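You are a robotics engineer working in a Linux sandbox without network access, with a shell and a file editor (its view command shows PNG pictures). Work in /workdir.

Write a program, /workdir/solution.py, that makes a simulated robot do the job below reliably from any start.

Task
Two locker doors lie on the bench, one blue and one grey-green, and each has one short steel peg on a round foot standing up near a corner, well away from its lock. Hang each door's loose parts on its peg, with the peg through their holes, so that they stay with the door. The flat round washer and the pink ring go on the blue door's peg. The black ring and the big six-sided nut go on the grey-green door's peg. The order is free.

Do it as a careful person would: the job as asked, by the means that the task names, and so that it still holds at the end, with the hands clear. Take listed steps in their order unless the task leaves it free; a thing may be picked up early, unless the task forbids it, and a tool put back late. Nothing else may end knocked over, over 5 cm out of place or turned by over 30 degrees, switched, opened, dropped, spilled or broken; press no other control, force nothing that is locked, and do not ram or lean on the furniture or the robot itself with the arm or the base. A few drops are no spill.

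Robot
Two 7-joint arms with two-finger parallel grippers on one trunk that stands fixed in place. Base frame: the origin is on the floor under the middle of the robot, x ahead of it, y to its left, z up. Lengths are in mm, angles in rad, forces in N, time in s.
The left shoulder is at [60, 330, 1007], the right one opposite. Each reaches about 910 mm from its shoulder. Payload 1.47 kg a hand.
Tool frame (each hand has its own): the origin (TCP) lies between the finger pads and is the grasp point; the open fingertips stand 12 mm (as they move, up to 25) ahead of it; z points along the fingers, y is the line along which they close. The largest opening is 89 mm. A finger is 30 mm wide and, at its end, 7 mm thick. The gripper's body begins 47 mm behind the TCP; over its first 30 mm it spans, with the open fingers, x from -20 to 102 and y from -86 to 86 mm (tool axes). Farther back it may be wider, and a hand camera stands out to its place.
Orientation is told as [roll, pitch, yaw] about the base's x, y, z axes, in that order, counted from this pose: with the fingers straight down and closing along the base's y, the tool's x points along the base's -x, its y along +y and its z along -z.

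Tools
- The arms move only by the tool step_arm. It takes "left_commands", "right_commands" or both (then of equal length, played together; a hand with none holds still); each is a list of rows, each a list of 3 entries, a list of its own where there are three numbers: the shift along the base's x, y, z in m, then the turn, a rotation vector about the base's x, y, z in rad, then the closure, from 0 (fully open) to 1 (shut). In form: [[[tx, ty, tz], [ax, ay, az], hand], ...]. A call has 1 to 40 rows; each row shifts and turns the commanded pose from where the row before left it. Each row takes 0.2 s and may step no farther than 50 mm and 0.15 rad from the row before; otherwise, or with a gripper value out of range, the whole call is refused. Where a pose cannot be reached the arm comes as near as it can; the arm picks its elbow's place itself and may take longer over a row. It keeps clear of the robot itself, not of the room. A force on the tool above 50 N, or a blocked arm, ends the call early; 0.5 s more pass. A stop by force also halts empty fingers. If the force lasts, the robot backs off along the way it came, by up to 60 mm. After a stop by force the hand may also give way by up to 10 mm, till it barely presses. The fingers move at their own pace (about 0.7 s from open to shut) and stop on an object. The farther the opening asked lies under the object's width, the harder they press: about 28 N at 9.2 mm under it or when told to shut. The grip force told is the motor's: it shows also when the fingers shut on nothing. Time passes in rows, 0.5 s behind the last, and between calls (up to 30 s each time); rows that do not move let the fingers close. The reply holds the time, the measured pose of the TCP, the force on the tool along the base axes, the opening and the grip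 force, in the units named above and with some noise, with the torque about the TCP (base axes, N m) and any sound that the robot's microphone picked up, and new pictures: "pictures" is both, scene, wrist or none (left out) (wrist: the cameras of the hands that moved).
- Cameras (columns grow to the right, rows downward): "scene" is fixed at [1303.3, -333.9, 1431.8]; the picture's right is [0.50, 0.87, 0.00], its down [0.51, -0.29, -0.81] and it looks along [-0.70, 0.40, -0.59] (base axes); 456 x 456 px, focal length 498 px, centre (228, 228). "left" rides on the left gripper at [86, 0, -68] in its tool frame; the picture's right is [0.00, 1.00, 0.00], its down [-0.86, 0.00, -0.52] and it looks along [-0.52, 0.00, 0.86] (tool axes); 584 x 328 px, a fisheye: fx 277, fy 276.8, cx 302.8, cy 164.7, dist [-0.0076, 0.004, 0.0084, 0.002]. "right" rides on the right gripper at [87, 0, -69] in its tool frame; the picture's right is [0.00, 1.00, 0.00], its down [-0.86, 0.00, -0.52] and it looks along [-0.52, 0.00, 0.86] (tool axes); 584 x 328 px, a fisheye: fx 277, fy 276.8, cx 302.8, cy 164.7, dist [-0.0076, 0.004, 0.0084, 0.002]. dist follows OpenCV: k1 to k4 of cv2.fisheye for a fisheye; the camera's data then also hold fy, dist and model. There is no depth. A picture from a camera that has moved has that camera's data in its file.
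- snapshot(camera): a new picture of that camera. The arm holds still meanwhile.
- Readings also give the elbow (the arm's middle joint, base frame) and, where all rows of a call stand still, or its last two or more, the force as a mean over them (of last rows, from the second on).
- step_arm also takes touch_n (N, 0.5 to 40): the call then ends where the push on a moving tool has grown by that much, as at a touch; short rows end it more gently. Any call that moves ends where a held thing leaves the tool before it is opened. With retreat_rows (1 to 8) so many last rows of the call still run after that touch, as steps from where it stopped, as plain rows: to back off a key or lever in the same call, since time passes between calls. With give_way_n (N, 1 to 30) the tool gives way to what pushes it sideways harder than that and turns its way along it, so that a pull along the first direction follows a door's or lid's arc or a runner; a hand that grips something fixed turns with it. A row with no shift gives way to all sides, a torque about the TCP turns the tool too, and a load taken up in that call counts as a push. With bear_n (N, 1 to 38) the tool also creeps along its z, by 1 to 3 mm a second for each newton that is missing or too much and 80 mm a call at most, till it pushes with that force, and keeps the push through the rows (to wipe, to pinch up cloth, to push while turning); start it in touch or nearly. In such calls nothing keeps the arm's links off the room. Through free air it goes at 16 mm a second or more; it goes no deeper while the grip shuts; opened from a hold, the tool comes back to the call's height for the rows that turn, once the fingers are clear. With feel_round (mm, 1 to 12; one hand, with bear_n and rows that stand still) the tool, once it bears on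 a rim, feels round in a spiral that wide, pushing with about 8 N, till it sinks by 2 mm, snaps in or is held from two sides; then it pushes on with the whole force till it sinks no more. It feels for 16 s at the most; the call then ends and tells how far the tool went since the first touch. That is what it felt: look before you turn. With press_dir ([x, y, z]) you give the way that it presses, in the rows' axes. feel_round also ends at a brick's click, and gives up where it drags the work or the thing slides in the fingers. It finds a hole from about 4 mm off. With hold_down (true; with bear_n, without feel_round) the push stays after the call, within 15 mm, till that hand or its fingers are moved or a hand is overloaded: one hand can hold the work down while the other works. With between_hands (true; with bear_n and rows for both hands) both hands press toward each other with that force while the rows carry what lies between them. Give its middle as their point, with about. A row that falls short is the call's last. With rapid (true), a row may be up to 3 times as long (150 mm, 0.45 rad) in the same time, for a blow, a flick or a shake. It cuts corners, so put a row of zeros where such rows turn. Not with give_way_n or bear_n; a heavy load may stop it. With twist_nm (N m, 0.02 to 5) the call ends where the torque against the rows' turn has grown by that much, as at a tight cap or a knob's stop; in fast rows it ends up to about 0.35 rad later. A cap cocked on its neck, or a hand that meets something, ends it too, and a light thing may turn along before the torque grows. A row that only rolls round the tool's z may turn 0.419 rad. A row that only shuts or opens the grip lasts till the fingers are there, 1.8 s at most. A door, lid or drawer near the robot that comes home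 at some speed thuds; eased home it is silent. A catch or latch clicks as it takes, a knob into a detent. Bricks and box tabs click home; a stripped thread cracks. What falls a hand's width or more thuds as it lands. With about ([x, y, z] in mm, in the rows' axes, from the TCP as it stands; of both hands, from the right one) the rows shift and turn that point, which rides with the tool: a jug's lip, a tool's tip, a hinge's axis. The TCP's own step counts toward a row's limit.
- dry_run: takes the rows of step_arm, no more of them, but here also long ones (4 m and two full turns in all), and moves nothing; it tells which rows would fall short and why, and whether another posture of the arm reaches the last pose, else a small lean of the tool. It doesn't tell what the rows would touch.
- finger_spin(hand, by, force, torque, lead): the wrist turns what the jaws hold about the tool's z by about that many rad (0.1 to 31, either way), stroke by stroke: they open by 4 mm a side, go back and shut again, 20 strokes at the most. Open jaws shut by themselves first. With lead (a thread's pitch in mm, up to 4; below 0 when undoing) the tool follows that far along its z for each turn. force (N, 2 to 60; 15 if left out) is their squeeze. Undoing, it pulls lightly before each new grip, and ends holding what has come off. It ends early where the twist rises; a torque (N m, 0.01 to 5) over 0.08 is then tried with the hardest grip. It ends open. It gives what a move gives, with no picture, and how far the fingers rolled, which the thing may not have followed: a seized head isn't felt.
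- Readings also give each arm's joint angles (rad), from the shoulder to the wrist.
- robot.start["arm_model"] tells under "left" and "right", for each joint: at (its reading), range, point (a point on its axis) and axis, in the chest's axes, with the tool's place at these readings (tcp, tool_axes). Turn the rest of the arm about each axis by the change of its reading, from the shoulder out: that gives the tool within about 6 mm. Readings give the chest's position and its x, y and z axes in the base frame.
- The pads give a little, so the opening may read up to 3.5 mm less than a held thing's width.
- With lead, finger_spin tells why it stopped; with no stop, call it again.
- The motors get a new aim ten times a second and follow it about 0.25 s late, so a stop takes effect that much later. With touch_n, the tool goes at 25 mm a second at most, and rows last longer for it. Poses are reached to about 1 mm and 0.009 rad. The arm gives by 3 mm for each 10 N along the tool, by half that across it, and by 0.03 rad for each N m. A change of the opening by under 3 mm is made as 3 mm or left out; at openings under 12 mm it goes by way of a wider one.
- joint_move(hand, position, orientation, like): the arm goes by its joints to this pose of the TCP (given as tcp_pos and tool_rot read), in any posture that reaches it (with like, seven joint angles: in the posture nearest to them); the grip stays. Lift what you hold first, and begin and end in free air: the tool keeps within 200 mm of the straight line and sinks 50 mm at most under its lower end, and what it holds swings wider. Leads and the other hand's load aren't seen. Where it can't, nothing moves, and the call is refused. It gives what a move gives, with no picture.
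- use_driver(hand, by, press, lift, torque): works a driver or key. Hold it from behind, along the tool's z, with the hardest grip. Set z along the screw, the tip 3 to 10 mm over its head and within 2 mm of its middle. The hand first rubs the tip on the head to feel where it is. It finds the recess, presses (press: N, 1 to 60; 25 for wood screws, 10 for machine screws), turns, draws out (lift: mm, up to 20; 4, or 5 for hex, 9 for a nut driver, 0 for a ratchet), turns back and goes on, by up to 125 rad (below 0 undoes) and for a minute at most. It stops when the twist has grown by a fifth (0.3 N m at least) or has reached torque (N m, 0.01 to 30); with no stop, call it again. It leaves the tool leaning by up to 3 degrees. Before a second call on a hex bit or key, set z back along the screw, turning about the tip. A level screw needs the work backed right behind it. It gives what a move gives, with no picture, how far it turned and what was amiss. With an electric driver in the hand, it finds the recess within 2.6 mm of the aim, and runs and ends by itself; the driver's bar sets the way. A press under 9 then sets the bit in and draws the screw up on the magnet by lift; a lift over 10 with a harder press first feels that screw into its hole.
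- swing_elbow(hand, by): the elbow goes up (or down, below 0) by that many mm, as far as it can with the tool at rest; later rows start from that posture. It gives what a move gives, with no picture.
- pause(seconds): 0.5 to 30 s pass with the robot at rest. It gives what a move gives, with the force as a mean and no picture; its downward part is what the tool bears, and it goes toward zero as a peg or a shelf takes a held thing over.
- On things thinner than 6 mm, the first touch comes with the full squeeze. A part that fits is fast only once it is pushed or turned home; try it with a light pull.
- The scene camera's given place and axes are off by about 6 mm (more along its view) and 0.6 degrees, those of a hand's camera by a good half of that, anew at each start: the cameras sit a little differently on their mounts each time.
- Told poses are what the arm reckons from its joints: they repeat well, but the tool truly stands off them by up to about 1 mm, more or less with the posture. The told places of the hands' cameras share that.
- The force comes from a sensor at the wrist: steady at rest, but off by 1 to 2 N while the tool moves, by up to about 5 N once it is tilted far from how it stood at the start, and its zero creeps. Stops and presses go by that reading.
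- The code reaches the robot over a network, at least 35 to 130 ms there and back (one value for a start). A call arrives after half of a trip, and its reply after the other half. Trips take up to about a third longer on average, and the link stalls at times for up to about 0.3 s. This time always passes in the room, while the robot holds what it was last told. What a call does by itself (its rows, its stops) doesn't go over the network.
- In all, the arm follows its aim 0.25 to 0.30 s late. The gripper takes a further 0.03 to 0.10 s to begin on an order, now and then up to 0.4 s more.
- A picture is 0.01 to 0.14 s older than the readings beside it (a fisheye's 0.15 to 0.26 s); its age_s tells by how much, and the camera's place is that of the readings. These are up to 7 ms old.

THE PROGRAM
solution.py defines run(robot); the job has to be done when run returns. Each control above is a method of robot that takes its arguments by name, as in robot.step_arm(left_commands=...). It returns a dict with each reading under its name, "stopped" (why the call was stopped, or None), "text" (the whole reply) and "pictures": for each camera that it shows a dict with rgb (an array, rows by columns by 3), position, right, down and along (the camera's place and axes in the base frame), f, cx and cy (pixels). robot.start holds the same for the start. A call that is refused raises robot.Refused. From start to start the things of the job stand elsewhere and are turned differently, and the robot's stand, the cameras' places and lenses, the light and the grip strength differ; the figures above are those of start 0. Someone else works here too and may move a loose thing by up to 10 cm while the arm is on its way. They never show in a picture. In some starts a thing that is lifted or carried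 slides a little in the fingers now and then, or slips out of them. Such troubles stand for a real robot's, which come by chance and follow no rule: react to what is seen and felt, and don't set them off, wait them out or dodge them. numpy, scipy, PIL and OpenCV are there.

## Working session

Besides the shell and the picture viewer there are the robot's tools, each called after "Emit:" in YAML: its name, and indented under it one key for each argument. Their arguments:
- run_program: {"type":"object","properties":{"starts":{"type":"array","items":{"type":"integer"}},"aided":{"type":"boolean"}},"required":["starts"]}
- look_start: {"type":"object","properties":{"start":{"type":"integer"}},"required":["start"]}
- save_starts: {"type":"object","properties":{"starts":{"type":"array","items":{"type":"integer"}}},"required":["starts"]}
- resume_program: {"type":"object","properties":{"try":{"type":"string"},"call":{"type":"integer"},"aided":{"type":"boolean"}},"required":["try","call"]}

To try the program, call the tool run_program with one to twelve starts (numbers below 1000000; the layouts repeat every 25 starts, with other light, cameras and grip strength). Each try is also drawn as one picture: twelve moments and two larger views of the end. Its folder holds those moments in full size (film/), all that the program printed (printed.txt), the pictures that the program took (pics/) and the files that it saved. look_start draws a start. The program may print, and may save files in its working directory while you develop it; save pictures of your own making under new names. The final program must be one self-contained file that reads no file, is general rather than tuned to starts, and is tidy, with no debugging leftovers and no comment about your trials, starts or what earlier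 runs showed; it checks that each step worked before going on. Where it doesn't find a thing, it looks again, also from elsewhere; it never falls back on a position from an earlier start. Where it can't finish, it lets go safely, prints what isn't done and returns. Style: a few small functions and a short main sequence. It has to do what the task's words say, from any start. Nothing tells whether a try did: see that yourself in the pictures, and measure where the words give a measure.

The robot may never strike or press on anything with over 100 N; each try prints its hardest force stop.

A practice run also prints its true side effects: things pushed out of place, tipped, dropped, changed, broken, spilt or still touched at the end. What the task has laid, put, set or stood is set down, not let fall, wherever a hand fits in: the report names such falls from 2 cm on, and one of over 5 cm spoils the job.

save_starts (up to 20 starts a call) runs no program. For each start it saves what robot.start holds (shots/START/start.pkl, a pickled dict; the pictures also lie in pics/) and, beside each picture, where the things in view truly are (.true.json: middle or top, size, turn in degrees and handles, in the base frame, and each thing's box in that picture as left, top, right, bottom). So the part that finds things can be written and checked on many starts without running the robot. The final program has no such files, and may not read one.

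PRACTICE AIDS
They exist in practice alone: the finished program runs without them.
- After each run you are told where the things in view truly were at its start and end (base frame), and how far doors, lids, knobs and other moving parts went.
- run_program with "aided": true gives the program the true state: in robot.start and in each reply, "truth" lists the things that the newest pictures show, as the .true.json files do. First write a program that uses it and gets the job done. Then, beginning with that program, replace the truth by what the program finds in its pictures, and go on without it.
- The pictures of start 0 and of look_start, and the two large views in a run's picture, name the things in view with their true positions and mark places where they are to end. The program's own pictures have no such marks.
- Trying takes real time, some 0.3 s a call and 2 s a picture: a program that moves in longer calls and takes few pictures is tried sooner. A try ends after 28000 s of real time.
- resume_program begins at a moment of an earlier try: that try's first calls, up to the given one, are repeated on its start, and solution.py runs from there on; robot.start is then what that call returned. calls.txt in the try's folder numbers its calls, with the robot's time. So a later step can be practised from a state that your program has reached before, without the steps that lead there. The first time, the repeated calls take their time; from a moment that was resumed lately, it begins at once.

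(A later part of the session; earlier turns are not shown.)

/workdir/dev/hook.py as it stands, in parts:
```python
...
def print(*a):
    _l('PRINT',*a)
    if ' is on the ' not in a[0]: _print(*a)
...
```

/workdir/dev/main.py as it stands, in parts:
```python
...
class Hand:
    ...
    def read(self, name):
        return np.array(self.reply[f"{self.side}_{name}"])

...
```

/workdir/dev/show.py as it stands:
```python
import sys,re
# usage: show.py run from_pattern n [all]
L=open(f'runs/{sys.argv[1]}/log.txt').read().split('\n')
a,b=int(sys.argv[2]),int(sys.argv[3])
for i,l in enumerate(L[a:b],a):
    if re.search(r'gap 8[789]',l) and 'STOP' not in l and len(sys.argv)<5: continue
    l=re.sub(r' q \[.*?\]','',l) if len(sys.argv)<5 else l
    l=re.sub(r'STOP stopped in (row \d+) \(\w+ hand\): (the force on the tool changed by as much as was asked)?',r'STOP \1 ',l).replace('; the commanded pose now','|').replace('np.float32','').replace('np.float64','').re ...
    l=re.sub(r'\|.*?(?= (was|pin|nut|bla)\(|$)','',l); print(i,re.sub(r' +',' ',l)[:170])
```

```bash
cd /workdir && for r in 021_start14 024_start16 024_start17 024_start15; do echo == $r; n=$(grep -n "^PICK washer" runs/$r/log.txt | head -1 | cut -d: -f1); python3 dev/show.py $r $((n-1)) $((n+18)); done
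```

```text
== 021_start14
116 PICK washer blue
117 PLAN_GRASP [678.74 497.1 783.28] [671.3 126.07 794.89]
118 PLAN_GRASP -> [678.74 497.1 805.68 0.26 0.0]
120  149.7 l tcp [679.1 497.1 860.3] rot [-0.0 -0.0 -2.88] gap 40.9 F [-0.2 -0.1 -0.2] 
121  157.7 l tcp [679.4 497.1 804.4] rot [-0.0 -0.0 -2.88] gap 40.9 F [-0.5 -0.3 0.2] STOP row 37 was(677,497,780 y-70 t0)
122  159.1 l tcp [679.5 497.2 804.4] rot [-0.0 -0.0 -2.88] gap 40.9 F [-0.3 -0.3 0.1] PIC29 was(677,497,780 y-70 t0)
123  159.9 l tcp [679.5 497.2 804.4] rot [-0.0 -0.0 -2.88] gap 40.9 F [-0.3 -0.2 0.1] was(677,497,780 y-70 t0)
124  160.8 l tcp [679.3 497.3 805.3] rot [-0.0 -0.0 -2.88] gap 32.8 F [0.6 -0.5 2.1] was(677,497,780 y-70 t1)
125 LIFT
126  161.8 l tcp [678.6 497.3 805.7] rot [-0.0 -0.01 -2.88] gap 32.8 F [0.0 -0.3 -0.4] was(676,497,780 y-70 t1)
127  164.9 l tcp [680.1 497.0 856.2] rot [-0.0 -0.0 -2.88] gap 32.8 F [-0.2 -0.2 -0.4] was(678,496,831 y-70 t1)
128  165.7 l tcp [679.3 497.2 855.0] rot [-0.0 -0.0 -2.88] gap 32.8 F [-0.2 -0.2 -0.5] was(677,497,829 y-70 t1)
129 LIFT -> False
130 PICK -> [0.68 0.46 21.99]
131 HANG washer [0.68 0.46 21.99] blue
132  166.8 l tcp [658.3 381.9 853.7] rot [0.0 0.0 -3.07] gap 0.0 F [-0.1 0.2 -0.3] STOP row 4 the held thing left the tool; the commanded pose is now the measured one 
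133 HANG SETBACK stopped in row 4 (left hand): the held thing left the tool
134 PRINT Setback with the washer: stopped in row 4 (left hand): the held thing left the tool.
== 024_start16
116 PICK washer blue
117 PLAN_GRASP [634.11 393.08 781.98] [606.9 95.66 794.42] []
118 PLAN_GRASP -> [634.11 393.08 804.38 0.11 0.0]
120  150.6 l tcp [634.7 393.3 858.8] rot [-0.0 0.0 -3.03] gap 41.2 F [0.1 0.4 0.1] 
121  158.4 l tcp [634.8 393.1 804.5] rot [-0.0 0.0 -3.03] gap 41.2 F [0.1 0.2 0.6] STOP row 36 was(635,392,780 y53 t0)
122  159.9 l tcp [634.8 393.2 804.6] rot [-0.0 0.0 -3.03] gap 41.2 F [0.1 -0.1 0.3] PIC29 was(635,392,780 y53 t0)
123  160.7 l tcp [634.8 393.2 804.6] rot [-0.0 0.0 -3.03] gap 41.2 F [0.3 0.2 0.4] was(635,392,780 y53 t0)
124  161.7 l tcp [635.2 392.9 805.6] rot [-0.01 0.0 -3.03] gap 32.8 F [0.3 -0.7 2.3] was(635,393,780 y53 t1)
125 LIFT
126  162.8 l tcp [634.2 393.8 807.5] rot [-0.0 0.0 -3.03] gap 0.0 F [-1.0 0.3 2.7] STOP row 1 the held thing left the tool; the commanded pose is now the measured one was(635
127  163.7 l tcp [634.1 392.8 816.6] rot [0.0 0.0 -3.03] gap 0.0 F [-0.1 0.1 0.1] STOP row 3 the held thing left the tool; the commanded pose is now the measured one was(635,
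128  164.8 l tcp [634.2 392.8 816.6] rot [-0.0 0.0 -3.03] gap 9.9 F [0.2 0.2 -0.1] was(635,402,780 y68 t0)
129  166.0 l tcp [635.2 392.8 855.3] rot [0.0 0.0 -3.03] gap 9.9 F [0.0 0.0 -0.2] 
130 LIFT SETBACK it did not come up with the fingers
131 PICK SETBACK it did not come up with the fingers
132 PRINT Setback with the washer: it did not come up with the fingers.
133 LET_GO
134  167.2 l tcp [635.2 392.9 855.1] rot [-0.0 0.0 -3.03] gap 9.9 F [0.0 0.0 -0.2] 
== 024_start17
116 PICK washer blue
117 PLAN_GRASP [620.74 509.67 782.5] [620.8 142.44 794.89] []
118 PLAN_GRASP -> [620.74 509.67 804.9 0.31 0.0]
120  150.8 l tcp [621.6 509.7 859.9] rot [-0.0 0.0 -2.83] gap 40.5 F [0.3 0.0 -0.3] 
121  158.8 l tcp [621.2 510.0 804.1] rot [0.0 0.0 -2.83] gap 40.5 F [0.2 -0.1 0.4] STOP row 37 
122  160.3 l tcp [621.2 510.1 804.1] rot [0.0 0.0 -2.83] gap 40.5 F [0.3 -0.2 0.2] PIC29 
123  161.1 l tcp [621.2 510.1 804.1] rot [0.0 0.0 -2.83] gap 40.5 F [0.3 -0.2 0.2] 
124  162.4 l tcp [621.0 510.3 804.3] rot [-0.0 0.0 -2.83] gap 0.0 F [-0.1 0.2 0.6] 
125  163.7 l tcp [621.2 509.5 804.0] rot [0.0 0.0 -2.83] gap 41.1 F [0.4 -0.2 -0.1] 
126 PICK SETBACK the fingers did not get it
127 PRINT Setback with the washer: the fingers did not get it.
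128 LET_GO
129  164.9 l tcp [621.3 509.6 804.0] rot [0.0 0.0 -2.83] gap 41.1 F [0.5 0.0 -0.3] 
130  166.6 l tcp [621.4 509.7 855.5] rot [0.0 0.0 -2.83] gap 41.1 F [0.3 0.0 -0.2] 
131 LET_GO -> None
132  168.0 l tcp [620.9 509.9 989.4] rot [0.0 -0.0 -2.83] gap 41.1 F [0.1 -0.2 -0.9] 
133  170.7 l tcp [450.2 519.6 1020.0] rot [0.0 -0.01 -3.14] gap 41.1 F [0.3 0.1 -0.2] 
134 INSPECT washer [616.64 508.17 783.0]
== 024_start15
116 PICK washer blue
117 PLAN_GRASP [578.07 536.22 781.99] [558.84 143.41 794.77]
118 PLAN_GRASP -> [578.07 536.22 804.39 0.38 0.0]
120  153.1 l tcp [578.0 535.9 859.7] rot [0.0 0.0 -2.76] gap 40.8 F [0.4 0.2 0.2] 
121  161.0 l tcp [578.2 536.6 804.0] rot [0.0 0.0 -2.76] gap 40.8 F [0.3 -0.1 0.5] STOP row 37 was(578,538,780 y-172 t0)
122  162.4 l tcp [578.4 536.7 804.1] rot [0.0 0.0 -2.76] gap 40.8 F [0.5 -0.1 0.0] PIC29 was(578,538,780 y-172 t0)
123  163.3 l tcp [578.4 536.7 804.1] rot [0.0 0.0 -2.76] gap 40.8 F [0.7 -0.1 0.2] was(578,538,780 y-172 t0)
124  164.4 l tcp [578.5 536.5 805.1] rot [0.0 0.0 -2.76] gap 31.9 F [1.3 0.9 1.9] was(578,537,780 y-173 t0)
125 LIFT
126  165.4 l tcp [578.0 536.4 805.6] rot [0.0 0.0 -2.76] gap 31.9 F [0.4 0.1 0.1] was(578,536,781 y-173 t0)
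127  168.6 l tcp [578.0 536.1 856.1] rot [0.0 0.0 -2.76] gap 31.9 F [0.4 0.3 0.1] was(578,536,831 y-173 t0)
128  169.6 l tcp [578.8 536.8 854.6] rot [0.0 0.0 -2.76] gap 31.9 F [0.5 0.3 -0.2] was(579,537,830 y-173 t0)
129 LIFT -> False
130 PICK -> [0.73 0.1 22.2]
131 HANG washer [0.73 0.1 22.2] blue
132  172.2 l tcp [503.6 164.2 854.1] rot [-0.0 -0.0 2.78] gap 31.9 F [0.9 0.3 -0.2] was(504,164,829 y145 t0)
133  173.7 l tcp [503.4 163.8 854.1] rot [-0.0 -0.0 2.78] gap 31.9 F [0.5 0.2 -0.3] PIC30 was(503,164,829 y145 t0)
134  see 30 washer 0.59 [504.77 162.26 831.9] d [0.75 -1.25 0.0] ERR [1.8 -1.7 -0.1] tilt 0
```

```bash
cd /workdir && for r in 021_start14 024_start17 020_start56; do echo == $r; for n in $(grep -n "^PICK washer" runs/$r/log.txt | cut -d: -f1 | tail -n +2); do python3 dev/show.py $r $((n+3)) $((n+13)); echo; done; done; grep -h PRINT runs/024_start17/log.txt; python3 dev/show.py 024_start17 105 118
```

```text
== 021_start14
170  200.9 l tcp [663.9 431.0 857.7] rot [-0.0 0.0 -2.98] gap 40.3 F [0.1 -0.4 -0.2] 
171  208.6 l tcp [663.5 431.0 804.4] rot [-0.0 0.0 -2.98] gap 40.3 F [0.0 -0.4 0.0] STOP row 35 was(663,431,780 y-69 t0)
172  209.9 l tcp [663.6 431.0 804.4] rot [-0.0 0.0 -2.98] gap 40.3 F [-0.2 -0.6 -0.2] PIC37 was(663,431,780 y-69 t0)
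173  210.7 l tcp [663.6 431.0 804.5] rot [-0.0 0.0 -2.98] gap 40.3 F [0.1 -0.4 -0.1] was(663,431,780 y-69 t0)
174  211.7 l tcp [664.1 430.7 805.2] rot [-0.0 0.0 -2.98] gap 31.9 F [0.5 -0.9 1.8] was(663,431,780 y-68 t1)
175 LIFT
176  212.4 l tcp [665.6 430.0 810.5] rot [-0.0 0.01 -2.98] gap 19.1 F [1.1 -1.3 2.7] was(662,437,779 y-61 t6)
177  212.8 l tcp [663.6 431.2 807.0] rot [-0.0 0.0 -2.98] gap 0.0 F [-0.6 -0.6 2.3] STOP row 1 the held thing left the tool; the commanded pose is now the measured one was(66
178  214.1 l tcp [663.6 431.2 807.9] rot [-0.01 0.0 -2.98] gap 9.9 F [0.5 -0.1 1.6] was(662,442,780 y-59 t0)
179  215.5 l tcp [664.0 431.1 854.3] rot [-0.01 0.0 -2.98] gap 9.9 F [0.1 -0.6 -0.1] 

203  231.7 l tcp [663.0 442.2 860.1] rot [0.0 -0.0 -2.96] gap 41.2 F [-0.1 -0.5 -0.4] 
204  239.7 l tcp [663.5 442.6 804.3] rot [0.0 -0.0 -2.96] gap 41.2 F [0.4 -0.6 0.2] STOP row 37 was(662,442,780 y-59 t0)
205  241.0 l tcp [663.5 442.7 804.4] rot [0.0 -0.0 -2.96] gap 41.2 F [-0.1 -0.3 0.0] PIC40 was(662,442,780 y-59 t0)
206  241.8 l tcp [663.5 442.6 804.3] rot [0.0 -0.0 -2.96] gap 41.2 F [0.5 -0.6 0.0] was(662,442,780 y-59 t0)
207  242.8 l tcp [663.5 443.1 805.0] rot [0.0 0.0 -2.96] gap 30.4 F [0.6 0.1 1.5] was(661,442,780 y-57 t0)
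208 LIFT
209  243.5 l tcp [663.1 441.5 805.6] rot [0.0 -0.0 -2.96] gap 30.4 F [0.3 -0.3 -0.1] was(661,441,781 y-57 t0)
210  246.7 l tcp [663.6 443.6 855.7] rot [0.0 -0.0 -2.96] gap 30.4 F [0.1 -0.6 -0.8] was(661,443,831 y-57 t0)
211  247.4 l tcp [663.4 443.6 855.6] rot [0.0 -0.0 -2.96] gap 30.4 F [-0.1 -0.5 -0.6] was(661,443,831 y-57 t0)
212 LIFT -> False

== 024_start17
163  194.3 l tcp [673.1 562.0 859.5] rot [0.0 -0.0 -2.78] gap 41.1 F [0.4 -0.1 0.0] 
164  202.3 l tcp [672.9 562.2 804.0] rot [0.0 -0.0 -2.78] gap 41.1 F [0.3 -0.3 0.7] STOP row 37 was(672,563,780 y57 t0)
165  203.8 l tcp [673.0 562.3 804.0] rot [0.0 -0.0 -2.78] gap 41.1 F [0.3 -0.2 0.3] PIC37 was(672,563,780 y57 t0)
166  204.7 l tcp [673.0 562.3 804.0] rot [0.0 -0.0 -2.78] gap 41.1 F [0.4 -0.2 0.3] was(672,563,780 y57 t0)
167  205.7 l tcp [673.1 562.5 805.3] rot [0.0 0.0 -2.78] gap 32.3 F [0.3 0.1 2.4] was(672,563,780 y56 t1)
168 LIFT
169  206.6 l tcp [675.5 561.0 812.3] rot [0.0 0.01 -2.78] gap 3.5 F [0.7 -0.2 2.6] was(670,571,780 y61 t0)
170  207.6 l tcp [672.4 562.3 815.7] rot [0.0 -0.0 -2.78] gap 0.0 F [0.2 -0.2 -0.3] STOP row 3 the held thing left the tool; the commanded pose is now the measured one was(67
171  208.6 l tcp [672.7 562.5 815.6] rot [0.0 -0.0 -2.78] gap 9.9 F [0.4 -0.2 -0.2] was(670,571,780 y61 t0)
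172  209.9 l tcp [672.4 561.8 855.0] rot [0.0 -0.0 -2.78] gap 9.9 F [0.5 -0.3 -0.4] 

196  228.9 l tcp [671.0 569.7 857.7] rot [-0.0 -0.0 -2.77] gap 40.7 F [0.5 -0.2 -0.1] 
197  236.7 l tcp [670.4 569.8 804.2] rot [-0.0 -0.0 -2.77] gap 40.7 F [0.5 0.0 0.2] STOP row 36 was(670,571,780 y61 t0)
198  238.1 l tcp [670.4 569.9 804.2] rot [-0.0 -0.0 -2.77] gap 40.7 F [0.5 -0.2 -0.1] PIC40 was(670,571,780 y61 t0)
199  239.0 l tcp [670.4 569.9 804.2] rot [-0.0 -0.0 -2.77] gap 40.7 F [0.4 -0.2 0.0] was(670,571,780 y61 t0)
200  240.1 l tcp [670.9 569.6 805.1] rot [-0.0 -0.0 -2.77] gap 32.8 F [0.9 -0.7 1.5] was(670,570,780 y60 t0)
201 LIFT
202  240.9 l tcp [670.4 569.9 805.8] rot [-0.0 -0.0 -2.77] gap 32.8 F [0.5 -0.2 -0.3] was(670,570,781 y60 t0)
203  244.2 l tcp [670.6 569.5 855.8] rot [-0.0 -0.0 -2.77] gap 32.8 F [0.5 -0.1 -0.5] was(670,570,831 y60 t0)
204  245.1 l tcp [670.6 569.4 855.5] rot [-0.0 -0.0 -2.77] gap 32.8 F [0.4 -0.1 -0.4] was(670,570,830 y60 t0)
205 LIFT -> False

== 020_start56
163  203.9 l tcp [679.4 461.8 859.1] rot [0.0 -0.0 -2.93] gap 41.2 F [-0.1 0.0 0.0] 
164  211.9 l tcp [679.3 461.6 804.1] rot [0.0 -0.0 -2.93] gap 41.2 F [-0.6 -0.3 0.5] STOP row 37 was(681,463,780 y-14 t0)
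165  213.4 l tcp [679.4 461.5 804.1] rot [0.0 -0.0 -2.93] gap 41.2 F [-0.3 0.0 0.2] PIC37 was(681,463,780 y-14 t0)
166  214.2 l tcp [679.4 461.5 804.1] rot [0.0 -0.0 -2.93] gap 41.2 F [-0.2 -0.3 0.1] was(681,463,780 y-14 t0)
167  215.8 l tcp [679.7 460.1 807.1] rot [0.0 -0.0 -2.93] gap 0.0 F [-0.8 -0.1 1.4] STOP row 1 the held thing left the tool; the commanded pose is now the measured one was(68
168  217.1 l tcp [679.7 460.1 807.0] rot [0.0 -0.0 -2.93] gap 40.9 F [0.0 -0.1 -0.1] was(680,474,780 y-13 t0)
169 PICK SETBACK the fingers did not get it
170 PRINT Setback with the washer: the fingers did not get it.
171 LET_GO
172  218.3 l tcp [679.8 460.1 807.2] rot [0.0 -0.0 -2.93] gap 40.9 F [-0.1 -0.3 -0.1] was(680,474,780 y-13 t0)

191  236.4 l tcp [679.3 473.1 860.5] rot [0.0 0.0 -2.92] gap 41.2 F [-0.4 -0.3 0.0] 
192  244.4 l tcp [679.5 473.4 804.1] rot [0.0 0.0 -2.92] gap 41.2 F [-0.1 -0.3 0.2] STOP row 37 was(680,474,780 y-13 t0)
193  245.8 l tcp [679.6 473.4 804.1] rot [0.0 0.0 -2.92] gap 41.2 F [-0.2 -0.3 -0.2] PIC40 was(680,474,780 y-13 t0)
194  246.7 l tcp [679.6 473.4 804.1] rot [0.0 0.0 -2.92] gap 41.2 F [-0.1 -0.4 -0.3] was(680,474,780 y-13 t0)
195  248.1 l tcp [679.8 473.4 807.2] rot [0.0 0.0 -2.92] gap 0.0 F [-0.5 -0.2 1.4] STOP row 1 the held thing left the tool; the commanded pose is now the measured one was(684
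196  249.3 l tcp [679.9 473.5 806.9] rot [0.0 0.0 -2.92] gap 40.9 F [-0.4 0.0 0.7] was(685,462,780 y-14 t0)
197 PICK SETBACK the fingers did not get it
198 PRINT Setback with the washer: the fingers did not get it.
199 LET_GO
200  250.5 l tcp [679.9 473.6 806.9] rot [0.0 0.0 -2.92] gap 40.9 F [-0.4 -0.1 0.6] was(685,462,780 y-14 t0)

219  268.5 l tcp [684.2 460.4 859.8] rot [0.0 0.0 -2.94] gap 41.2 F [-0.1 -0.3 -0.1] 
220  276.5 l tcp [684.8 460.4 804.1] rot [0.0 0.0 -2.94] gap 41.2 F [0.0 -0.2 0.5] STOP row 37 was(685,462,780 y-14 t0)
221  277.9 l tcp [684.9 460.4 804.1] rot [0.0 0.0 -2.94] gap 41.2 F [0.1 0.0 0.1] PIC43 was(685,462,780 y-14 t0)
222  278.8 l tcp [684.9 460.4 804.1] rot [0.0 0.0 -2.94] gap 41.2 F [0.0 -0.1 0.2] was(685,462,780 y-14 t0)
223  280.0 l tcp [685.1 460.1 805.2] rot [0.0 0.0 -2.94] gap 30.4 F [0.5 -0.2 1.2] was(686,461,780 y-11 t0)
224 LIFT
225  280.8 l tcp [684.7 460.4 806.9] rot [0.0 0.0 -2.94] gap 30.4 F [-0.2 -0.1 -0.4] was(685,461,782 y-11 t0)
226  283.2 l tcp [684.7 460.3 832.5] rot [0.0 0.0 -2.94] gap 30.4 F [-0.2 0.0 -0.4] was(686,461,807 y-11 t0)
227  284.3 l tcp [684.7 460.3 855.4] rot [0.0 0.0 -2.94] gap 30.4 F [0.0 -0.2 -0.6] was(685,461,830 y-11 t0)
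228 LIFT -> False

PRINT Setback with the washer: the fingers did not get it.
PRINT Setback with the washer: it did not come up with the fingers.
PRINT Setback with the black ring: it has to be taken by its flats.
PRINT The washer is on the blue door's peg.
PRINT The pink ring is on the blue door's peg.
PRINT The nut is on the grey-green door's peg.
PRINT The black ring is on the grey-green door's peg.
106 INSPECT washer [621.6 510.34 783.0]
111  see 27 washer 0.9 [620.85 509.59 783.0] d [-0.75 -0.75 0.0] ERR [1.9 -1.4 0.0] tilt 0
112  see 28 washer 0.92 [620.85 509.84 783.0] d [-0.75 -0.5 0.0] ERR [1.9 -1.2 0.0] tilt 0
113  see 27 washer 0.9 [620.74 509.67 782.5] d [0.0 0.0 0.0] ERR [1.7 -1.3 -0.5] tilt 0
114  see 28 washer 0.92 [620.74 509.67 782.5] d [0.0 0.0 0.0] ERR [1.7 -1.3 -0.5] tilt 0
115 INSPECT -> [620.74 509.67 782.5]
116 PICK washer blue
117 PLAN_GRASP [620.74 509.67 782.5] [620.8 142.44 794.89] []
```

```bash
cd /workdir && grep -H "PRINT Setback with the washer" runs/0*/log.txt | sed 's/runs\///; s/\/log.txt:PRINT Setback with the washer//' | cut -c1-120; grep -n "def lift" -A 14 dev/main_v4.py; grep -n "def rise" -A 6 dev/main_v4.py
```

```text
014_start26: the washer had to be drawn nearer.
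014_start26: the washer had to be drawn nearer.
016_start36: the washer is not where it was expected.
016_start36: the washer slipped out of the fingers.
016_start36: the washer is not where it was expected.
016_start36: the washer is not where it was expected.
016_start36: the washer is not where it was expected.
016_start36: the washer is not where it was expected.
016_start36: the washer is not where it was expected.
016_start36: the washer is not where it was expected.
016_start36: the washer is not where it was expected.
016_start36: the washer is not where it was expected.
016_start41: the washer slipped out of the fingers.
016_start41: the washer slipped out of the fingers.
016_start42: the washer slipped out of the fingers.
016_start43: the washer slipped out of the fingers.
016_start43: the washer is not where it was expected.
017_start25: the washer slipped out of the fingers.
017_start25: the washer had to be laid flat.
017_start25: the washer had to be laid flat.
017_start25: the washer had to be laid flat.
017_start25: the washer had to be laid flat.
017_start25: the washer had to be laid flat.
017_start25: the washer had to be laid flat.
017_start25: the washer had to be laid flat.
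017_start27: the fingers did not get the washer.
017_start27: the washer slipped out of the fingers.
017_start33: the washer slipped out of the fingers.
017_start33: there was no room for the fingers beside the washer.
017_start33: there was no room for the fingers beside the washer.
017_start33: there was no room for the fingers beside the washer.
017_start33: there was no room for the fingers beside the washer.
017_start33: there was no room for the fingers beside the washer.
017_start33: there was no room for the fingers beside the washer.
017_start33: there was no room for the fingers beside the washer.
017_start33: there was no room for the fingers beside the washer.
017_start33: there was no room for the fingers beside the washer.
017_start33: there was no room for the fingers beside the washer.
017_start33: there was no room for the fingers beside the washer.
017_start33: there was no room for the fingers beside the washer.
017_start33: there was no room for the fingers beside the washer.
018_start25: the washer slipped out of the fingers.
018_start25: the washer had to be laid flat.
018_start25: the washer slipped out of the fingers.
018_start25: stopped in row 2 (left hand): the held thing left the tool.
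018_start27: the washer slipped out of the fingers.
018_start27: stopped in row 4 (left hand): the held thing left the tool.
018_start27: there was no room for the fingers beside the washer.
018_start27: there was no room for the fingers beside the washer.
018_start27: stopped in row 7 (left hand): the held thing left the tool.
018_start33: the washer slipped out of the fingers.
018_start33: the washer was not found.
018_start33: the washer was not found.
018_start33: the washer was not found.
018_start33: the washer was not found.
018_start33: the washer was not found.
018_start33: the washer was not found.
018_start33: the washer was not found.
018_start33: the washer was not found.
018_start33: the washer was not found.
018_start33: the washer was not found.
018_start33: the washer was not found.
018_start33: the washer was not found.
018_start33: the washer was not found.
018_start33: the washer was not found.
018_start33: the washer was not found.
019_start27: the fingers did not get it.
019_start27: it slipped out of the fingers.
019_start27: there was no room for the fingers.
019_start27: there was no room for the fingers.
019_start27: the washer is not where it was expected.
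019_start27: it had to be laid flat.
019_start27: it did not come up with the fingers.
019_start44: it slipped out of the fingers.
019_start44: it had to be laid flat.
019_start55: it slipped out of the fingers.
020_start53: the washer is not where it was expected.
020_start56: the fingers did not get it.
020_start56: the fingers did not get it.
020_start56: the fingers did not get it.
020_start63: the fingers did not get it.
020_start69: stopped in row 2 (left hand): the held thing left the tool.
020_start69: it did not come up with the fingers.
021_start10: the fingers did not get it.
021_start14: stopped in row 4 (left hand): the held thing left the tool.
021_start14: it did not come up with the fingers.
021_start53: the fingers did not get it.
024_start16: it did not come up with the fingers.
024_start17: the fingers did not get it.
024_start17: it did not come up with the fingers.
024_start50: it did not come up with the fingers.
547:def lift(bench, hand):
548-    """Lift a gripped part, first away from any rim, which may overhang it; tells if there was one."""
549-    tips = hand.where(BETWEEN_TIPS)
550-    rim = bench.rims[apart(bench.rims, tips) < 28]
551-    hand.play(3 * UP)
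552-    if len(rim):
553-        hand.feel(12 * level(heading_of(tips - rim.mean(0))), 3)
554-    hand.feel(25 * UP, 4, step=3)
555-    if hand.reply["stopped"] or not hand.holds():
556-        hand.loosen()
557-        raise Setback("it did not come up with the fingers")
558-    hand.rise()
559-    return len(rim) > 0
560-
561-
295:    def rise(self):
296-        """Go straight up until the fingertips are clear of the doors."""
297-        self.play(max(CARRY + 2 - self.where(FINGERTIP)[2], 0) * UP, step=15)
298-
299-    def grip(self, opening):
300-        self.closure = 1 - opening / 89
301-        self.play()
```

```bash
cd /workdir && for r in 019_start27 020_start69 024_start50; do echo == $r; n=$(grep -n "PRINT Setback with the washer: it did not come up" runs/$r/log.txt | head -1 | cut -d: -f1); python3 dev/show.py $r $((n-11)) $((n-2)); done; for r in 020_start63 021_start10 021_start53; do echo == $r; n=$(grep -n "PRINT Setback with the washer: the fingers did not" runs/$r/log.txt | head -1 | cut -d: -f1); python3 dev/show.py $r $((n-7)) $((n-2)); done
```

```text
== 019_start27
536  669.9 l tcp [617.1 265.3 804.5] rot [0.0 -0.0 3.03] gap 41.0 F [0.2 0.0 1.0] STOP row 37 was(617,267,780 y-76 t0)
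537  671.3 l tcp [617.1 265.3 804.6] rot [0.0 -0.0 3.03] gap 41.0 F [0.5 0.0 0.7] PIC110 was(617,267,780 y-76 t0)
538  672.2 l tcp [617.1 265.3 804.6] rot [0.0 -0.0 3.03] gap 41.0 F [0.3 0.0 0.8] was(617,267,780 y-76 t0)
539  673.2 l tcp [617.6 265.3 805.2] rot [0.0 -0.0 3.03] gap 30.2 F [1.1 0.1 2.4] was(617,265,780 y-74 t0)
540 LIFT
541  674.0 l tcp [616.7 265.0 807.2] rot [0.0 -0.0 3.03] gap 30.2 F [0.7 -0.2 0.2] was(617,265,782 y-74 t0)
542  675.9 l tcp [617.2 265.6 828.1] rot [0.0 -0.0 3.03] gap 0.0 F [0.0 0.4 0.6] STOP row 8 the held thing left the tool; the commanded pose is now the measured one was(617,2
543  676.9 l tcp [617.0 265.6 827.9] rot [0.0 -0.0 3.03] gap 10.1 F [0.2 0.0 0.4] was(617,267,780 y-79 t0)
544 LIFT SETBACK it did not come up with the fingers
== 020_start69
211  281.2 l tcp [639.1 169.3 807.3] rot [0.01 0.01 1.87] gap 41.2 F [0.3 1.0 0.3] PIC50 was(637,169,783 y-23 t180)
212  282.0 l tcp [639.1 169.3 807.3] rot [0.01 0.01 1.87] gap 41.2 F [0.2 1.0 0.4] was(637,169,783 y-23 t180)
213  283.0 l tcp [639.3 169.3 808.1] rot [0.01 0.01 1.87] gap 32.8 F [0.5 1.1 2.1] was(639,169,783 y-23 t180)
214 LIFT
215  284.0 l tcp [639.0 169.2 810.2] rot [0.01 0.0 1.88] gap 0.0 F [-0.1 1.0 1.4] STOP row 1 the held thing left the tool; the commanded pose is now the measured one was(631,
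216  285.0 l tcp [638.8 164.4 810.3] rot [0.01 0.01 1.87] gap 0.0 F [0.1 0.9 0.1] STOP row 4 the held thing left the tool; the commanded pose is now the measured one was(631,
217  287.4 l tcp [638.4 164.1 835.9] rot [0.01 0.01 1.88] gap 0.0 F [0.4 0.8 0.1] 
218  288.4 l tcp [638.6 164.0 835.8] rot [0.01 0.01 1.88] gap 10.0 F [0.3 0.8 -0.1] 
219 LIFT SETBACK it did not come up with the fingers
== 024_start50
126  170.1 l tcp [721.1 383.3 804.8] rot [0.0 -0.01 -3.06] gap 41.2 F [0.2 0.2 0.0] PIC29 was(722,383,780 y85 t0)
127  170.9 l tcp [721.1 383.3 804.8] rot [0.0 -0.01 -3.06] gap 41.2 F [0.0 0.3 0.0] was(722,383,780 y85 t0)
128  171.9 l tcp [722.0 382.6 805.5] rot [0.0 -0.0 -3.07] gap 32.3 F [0.7 -0.4 1.7] was(722,382,780 y84 t0)
129 LIFT
130  172.7 l tcp [721.3 383.1 806.0] rot [-0.0 -0.01 -3.06] gap 32.3 F [-0.1 0.3 -0.1] was(721,382,780 y84 t0)
131  174.5 l tcp [722.3 383.1 833.9] rot [-0.0 -0.0 -3.06] gap 0.0 F [0.2 0.2 0.3] STOP row 8 the held thing left the tool; the commanded pose is now the measured one 
132  175.5 l tcp [722.3 383.1 833.9] rot [-0.0 -0.0 -3.06] gap 9.9 F [0.1 0.3 0.1] 
133  176.5 l tcp [722.0 383.3 855.3] rot [-0.0 -0.0 -3.06] gap 9.9 F [0.0 0.3 0.0] 
134 LIFT SETBACK it did not come up with the fingers
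== 020_start63
151  225.5 l tcp [637.0 446.9 804.1] rot [0.0 0.0 -2.94] gap 40.4 F [-0.1 0.0 0.6] STOP row 37 
152  226.9 l tcp [637.1 447.0 804.1] rot [0.0 0.0 -2.94] gap 40.4 F [0.0 0.0 0.2] PIC41 
153  227.7 l tcp [637.1 447.0 804.1] rot [0.0 0.0 -2.94] gap 40.4 F [0.0 0.0 0.2] 
154  229.0 l tcp [637.0 447.0 804.4] rot [0.0 0.0 -2.94] gap 0.0 F [-0.2 -0.1 1.0] 
155  230.2 l tcp [637.0 446.4 804.5] rot [-0.0 0.0 -2.94] gap 40.4 F [-0.1 -0.2 0.0] 
== 021_start10
121  160.9 l tcp [618.1 265.0 804.1] rot [0.0 -0.0 3.02] gap 41.2 F [-0.3 0.3 0.3] STOP row 36 
122  162.3 l tcp [618.1 264.9 804.1] rot [0.0 -0.0 3.02] gap 41.2 F [-0.4 0.1 0.2] PIC29 
123  163.2 l tcp [618.1 264.9 804.1] rot [0.0 -0.0 3.02] gap 41.2 F [-0.4 0.0 0.1] 
124  164.4 l tcp [618.1 265.1 804.5] rot [0.0 -0.0 3.02] gap 0.0 F [-0.4 0.4 1.1] 
125  165.6 l tcp [618.1 265.1 804.2] rot [0.0 0.0 3.02] gap 40.8 F [-0.4 0.1 0.5] 
== 021_start53
121  169.5 l tcp [690.3 162.8 804.3] rot [-0.0 0.0 3.08] gap 41.3 F [0.5 0.3 0.1] STOP row 37 
122  170.9 l tcp [690.2 162.8 804.3] rot [-0.0 0.0 3.08] gap 41.3 F [0.2 0.3 -0.1] PIC29 
123  171.8 l tcp [690.2 162.8 804.3] rot [-0.0 0.0 3.08] gap 41.3 F [0.1 0.2 -0.1] 
124  173.2 l tcp [690.2 162.9 804.5] rot [-0.0 0.0 3.08] gap 0.0 F [0.1 0.1 0.3] 
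125  174.4 l tcp [689.9 162.9 804.3] rot [-0.0 0.0 3.08] gap 40.8 F [-0.5 0.9 -0.3] 
```

```bash
cd /workdir && (python3 -m pyflakes dev/main.py || true); awk 'length>115 {print FILENAME": "FNR": "length}' dev/main.py; python3 - <<'E'
import re,ast
s=open('dev/main.py').read()
t=ast.parse(s)
names=set()
for n in ast.walk(t):
    if isinstance(n,(ast.FunctionDef,ast.ClassDef)): names.add(n.name)
    if isinstance(n,ast.Name) and isinstance(n.ctx,ast.Store): names.add(n.id)
    if isinstance(n,ast.Attribute) and isinstance(n.ctx,ast.Store): names.add(n.attr)
for n in sorted(names):
    if len(re.findall(r'\b'+n+r'\b',s))<2: print('unused',n)
print(max((n.end_lineno-n.lineno+1,n.name) for n in ast.walk(t) if isinstance(n,ast.FunctionDef)))
print(len([n for n in ast.walk(t) if isinstance(n,ast.FunctionDef)]))
E
cat dev/main.py dev/hook.py | cmp - solution.py && echo same; df -h /workdir | tail -1; du -sh runs
```

```text
dev/main.py: 561: 117
dev/main.py: 570: 117
unused run
(31, 'pick')
85
same
/dev/vda        252G  8.3G   73G  11% /
6.9G	runs
python3.13: No module named pyflakes
```

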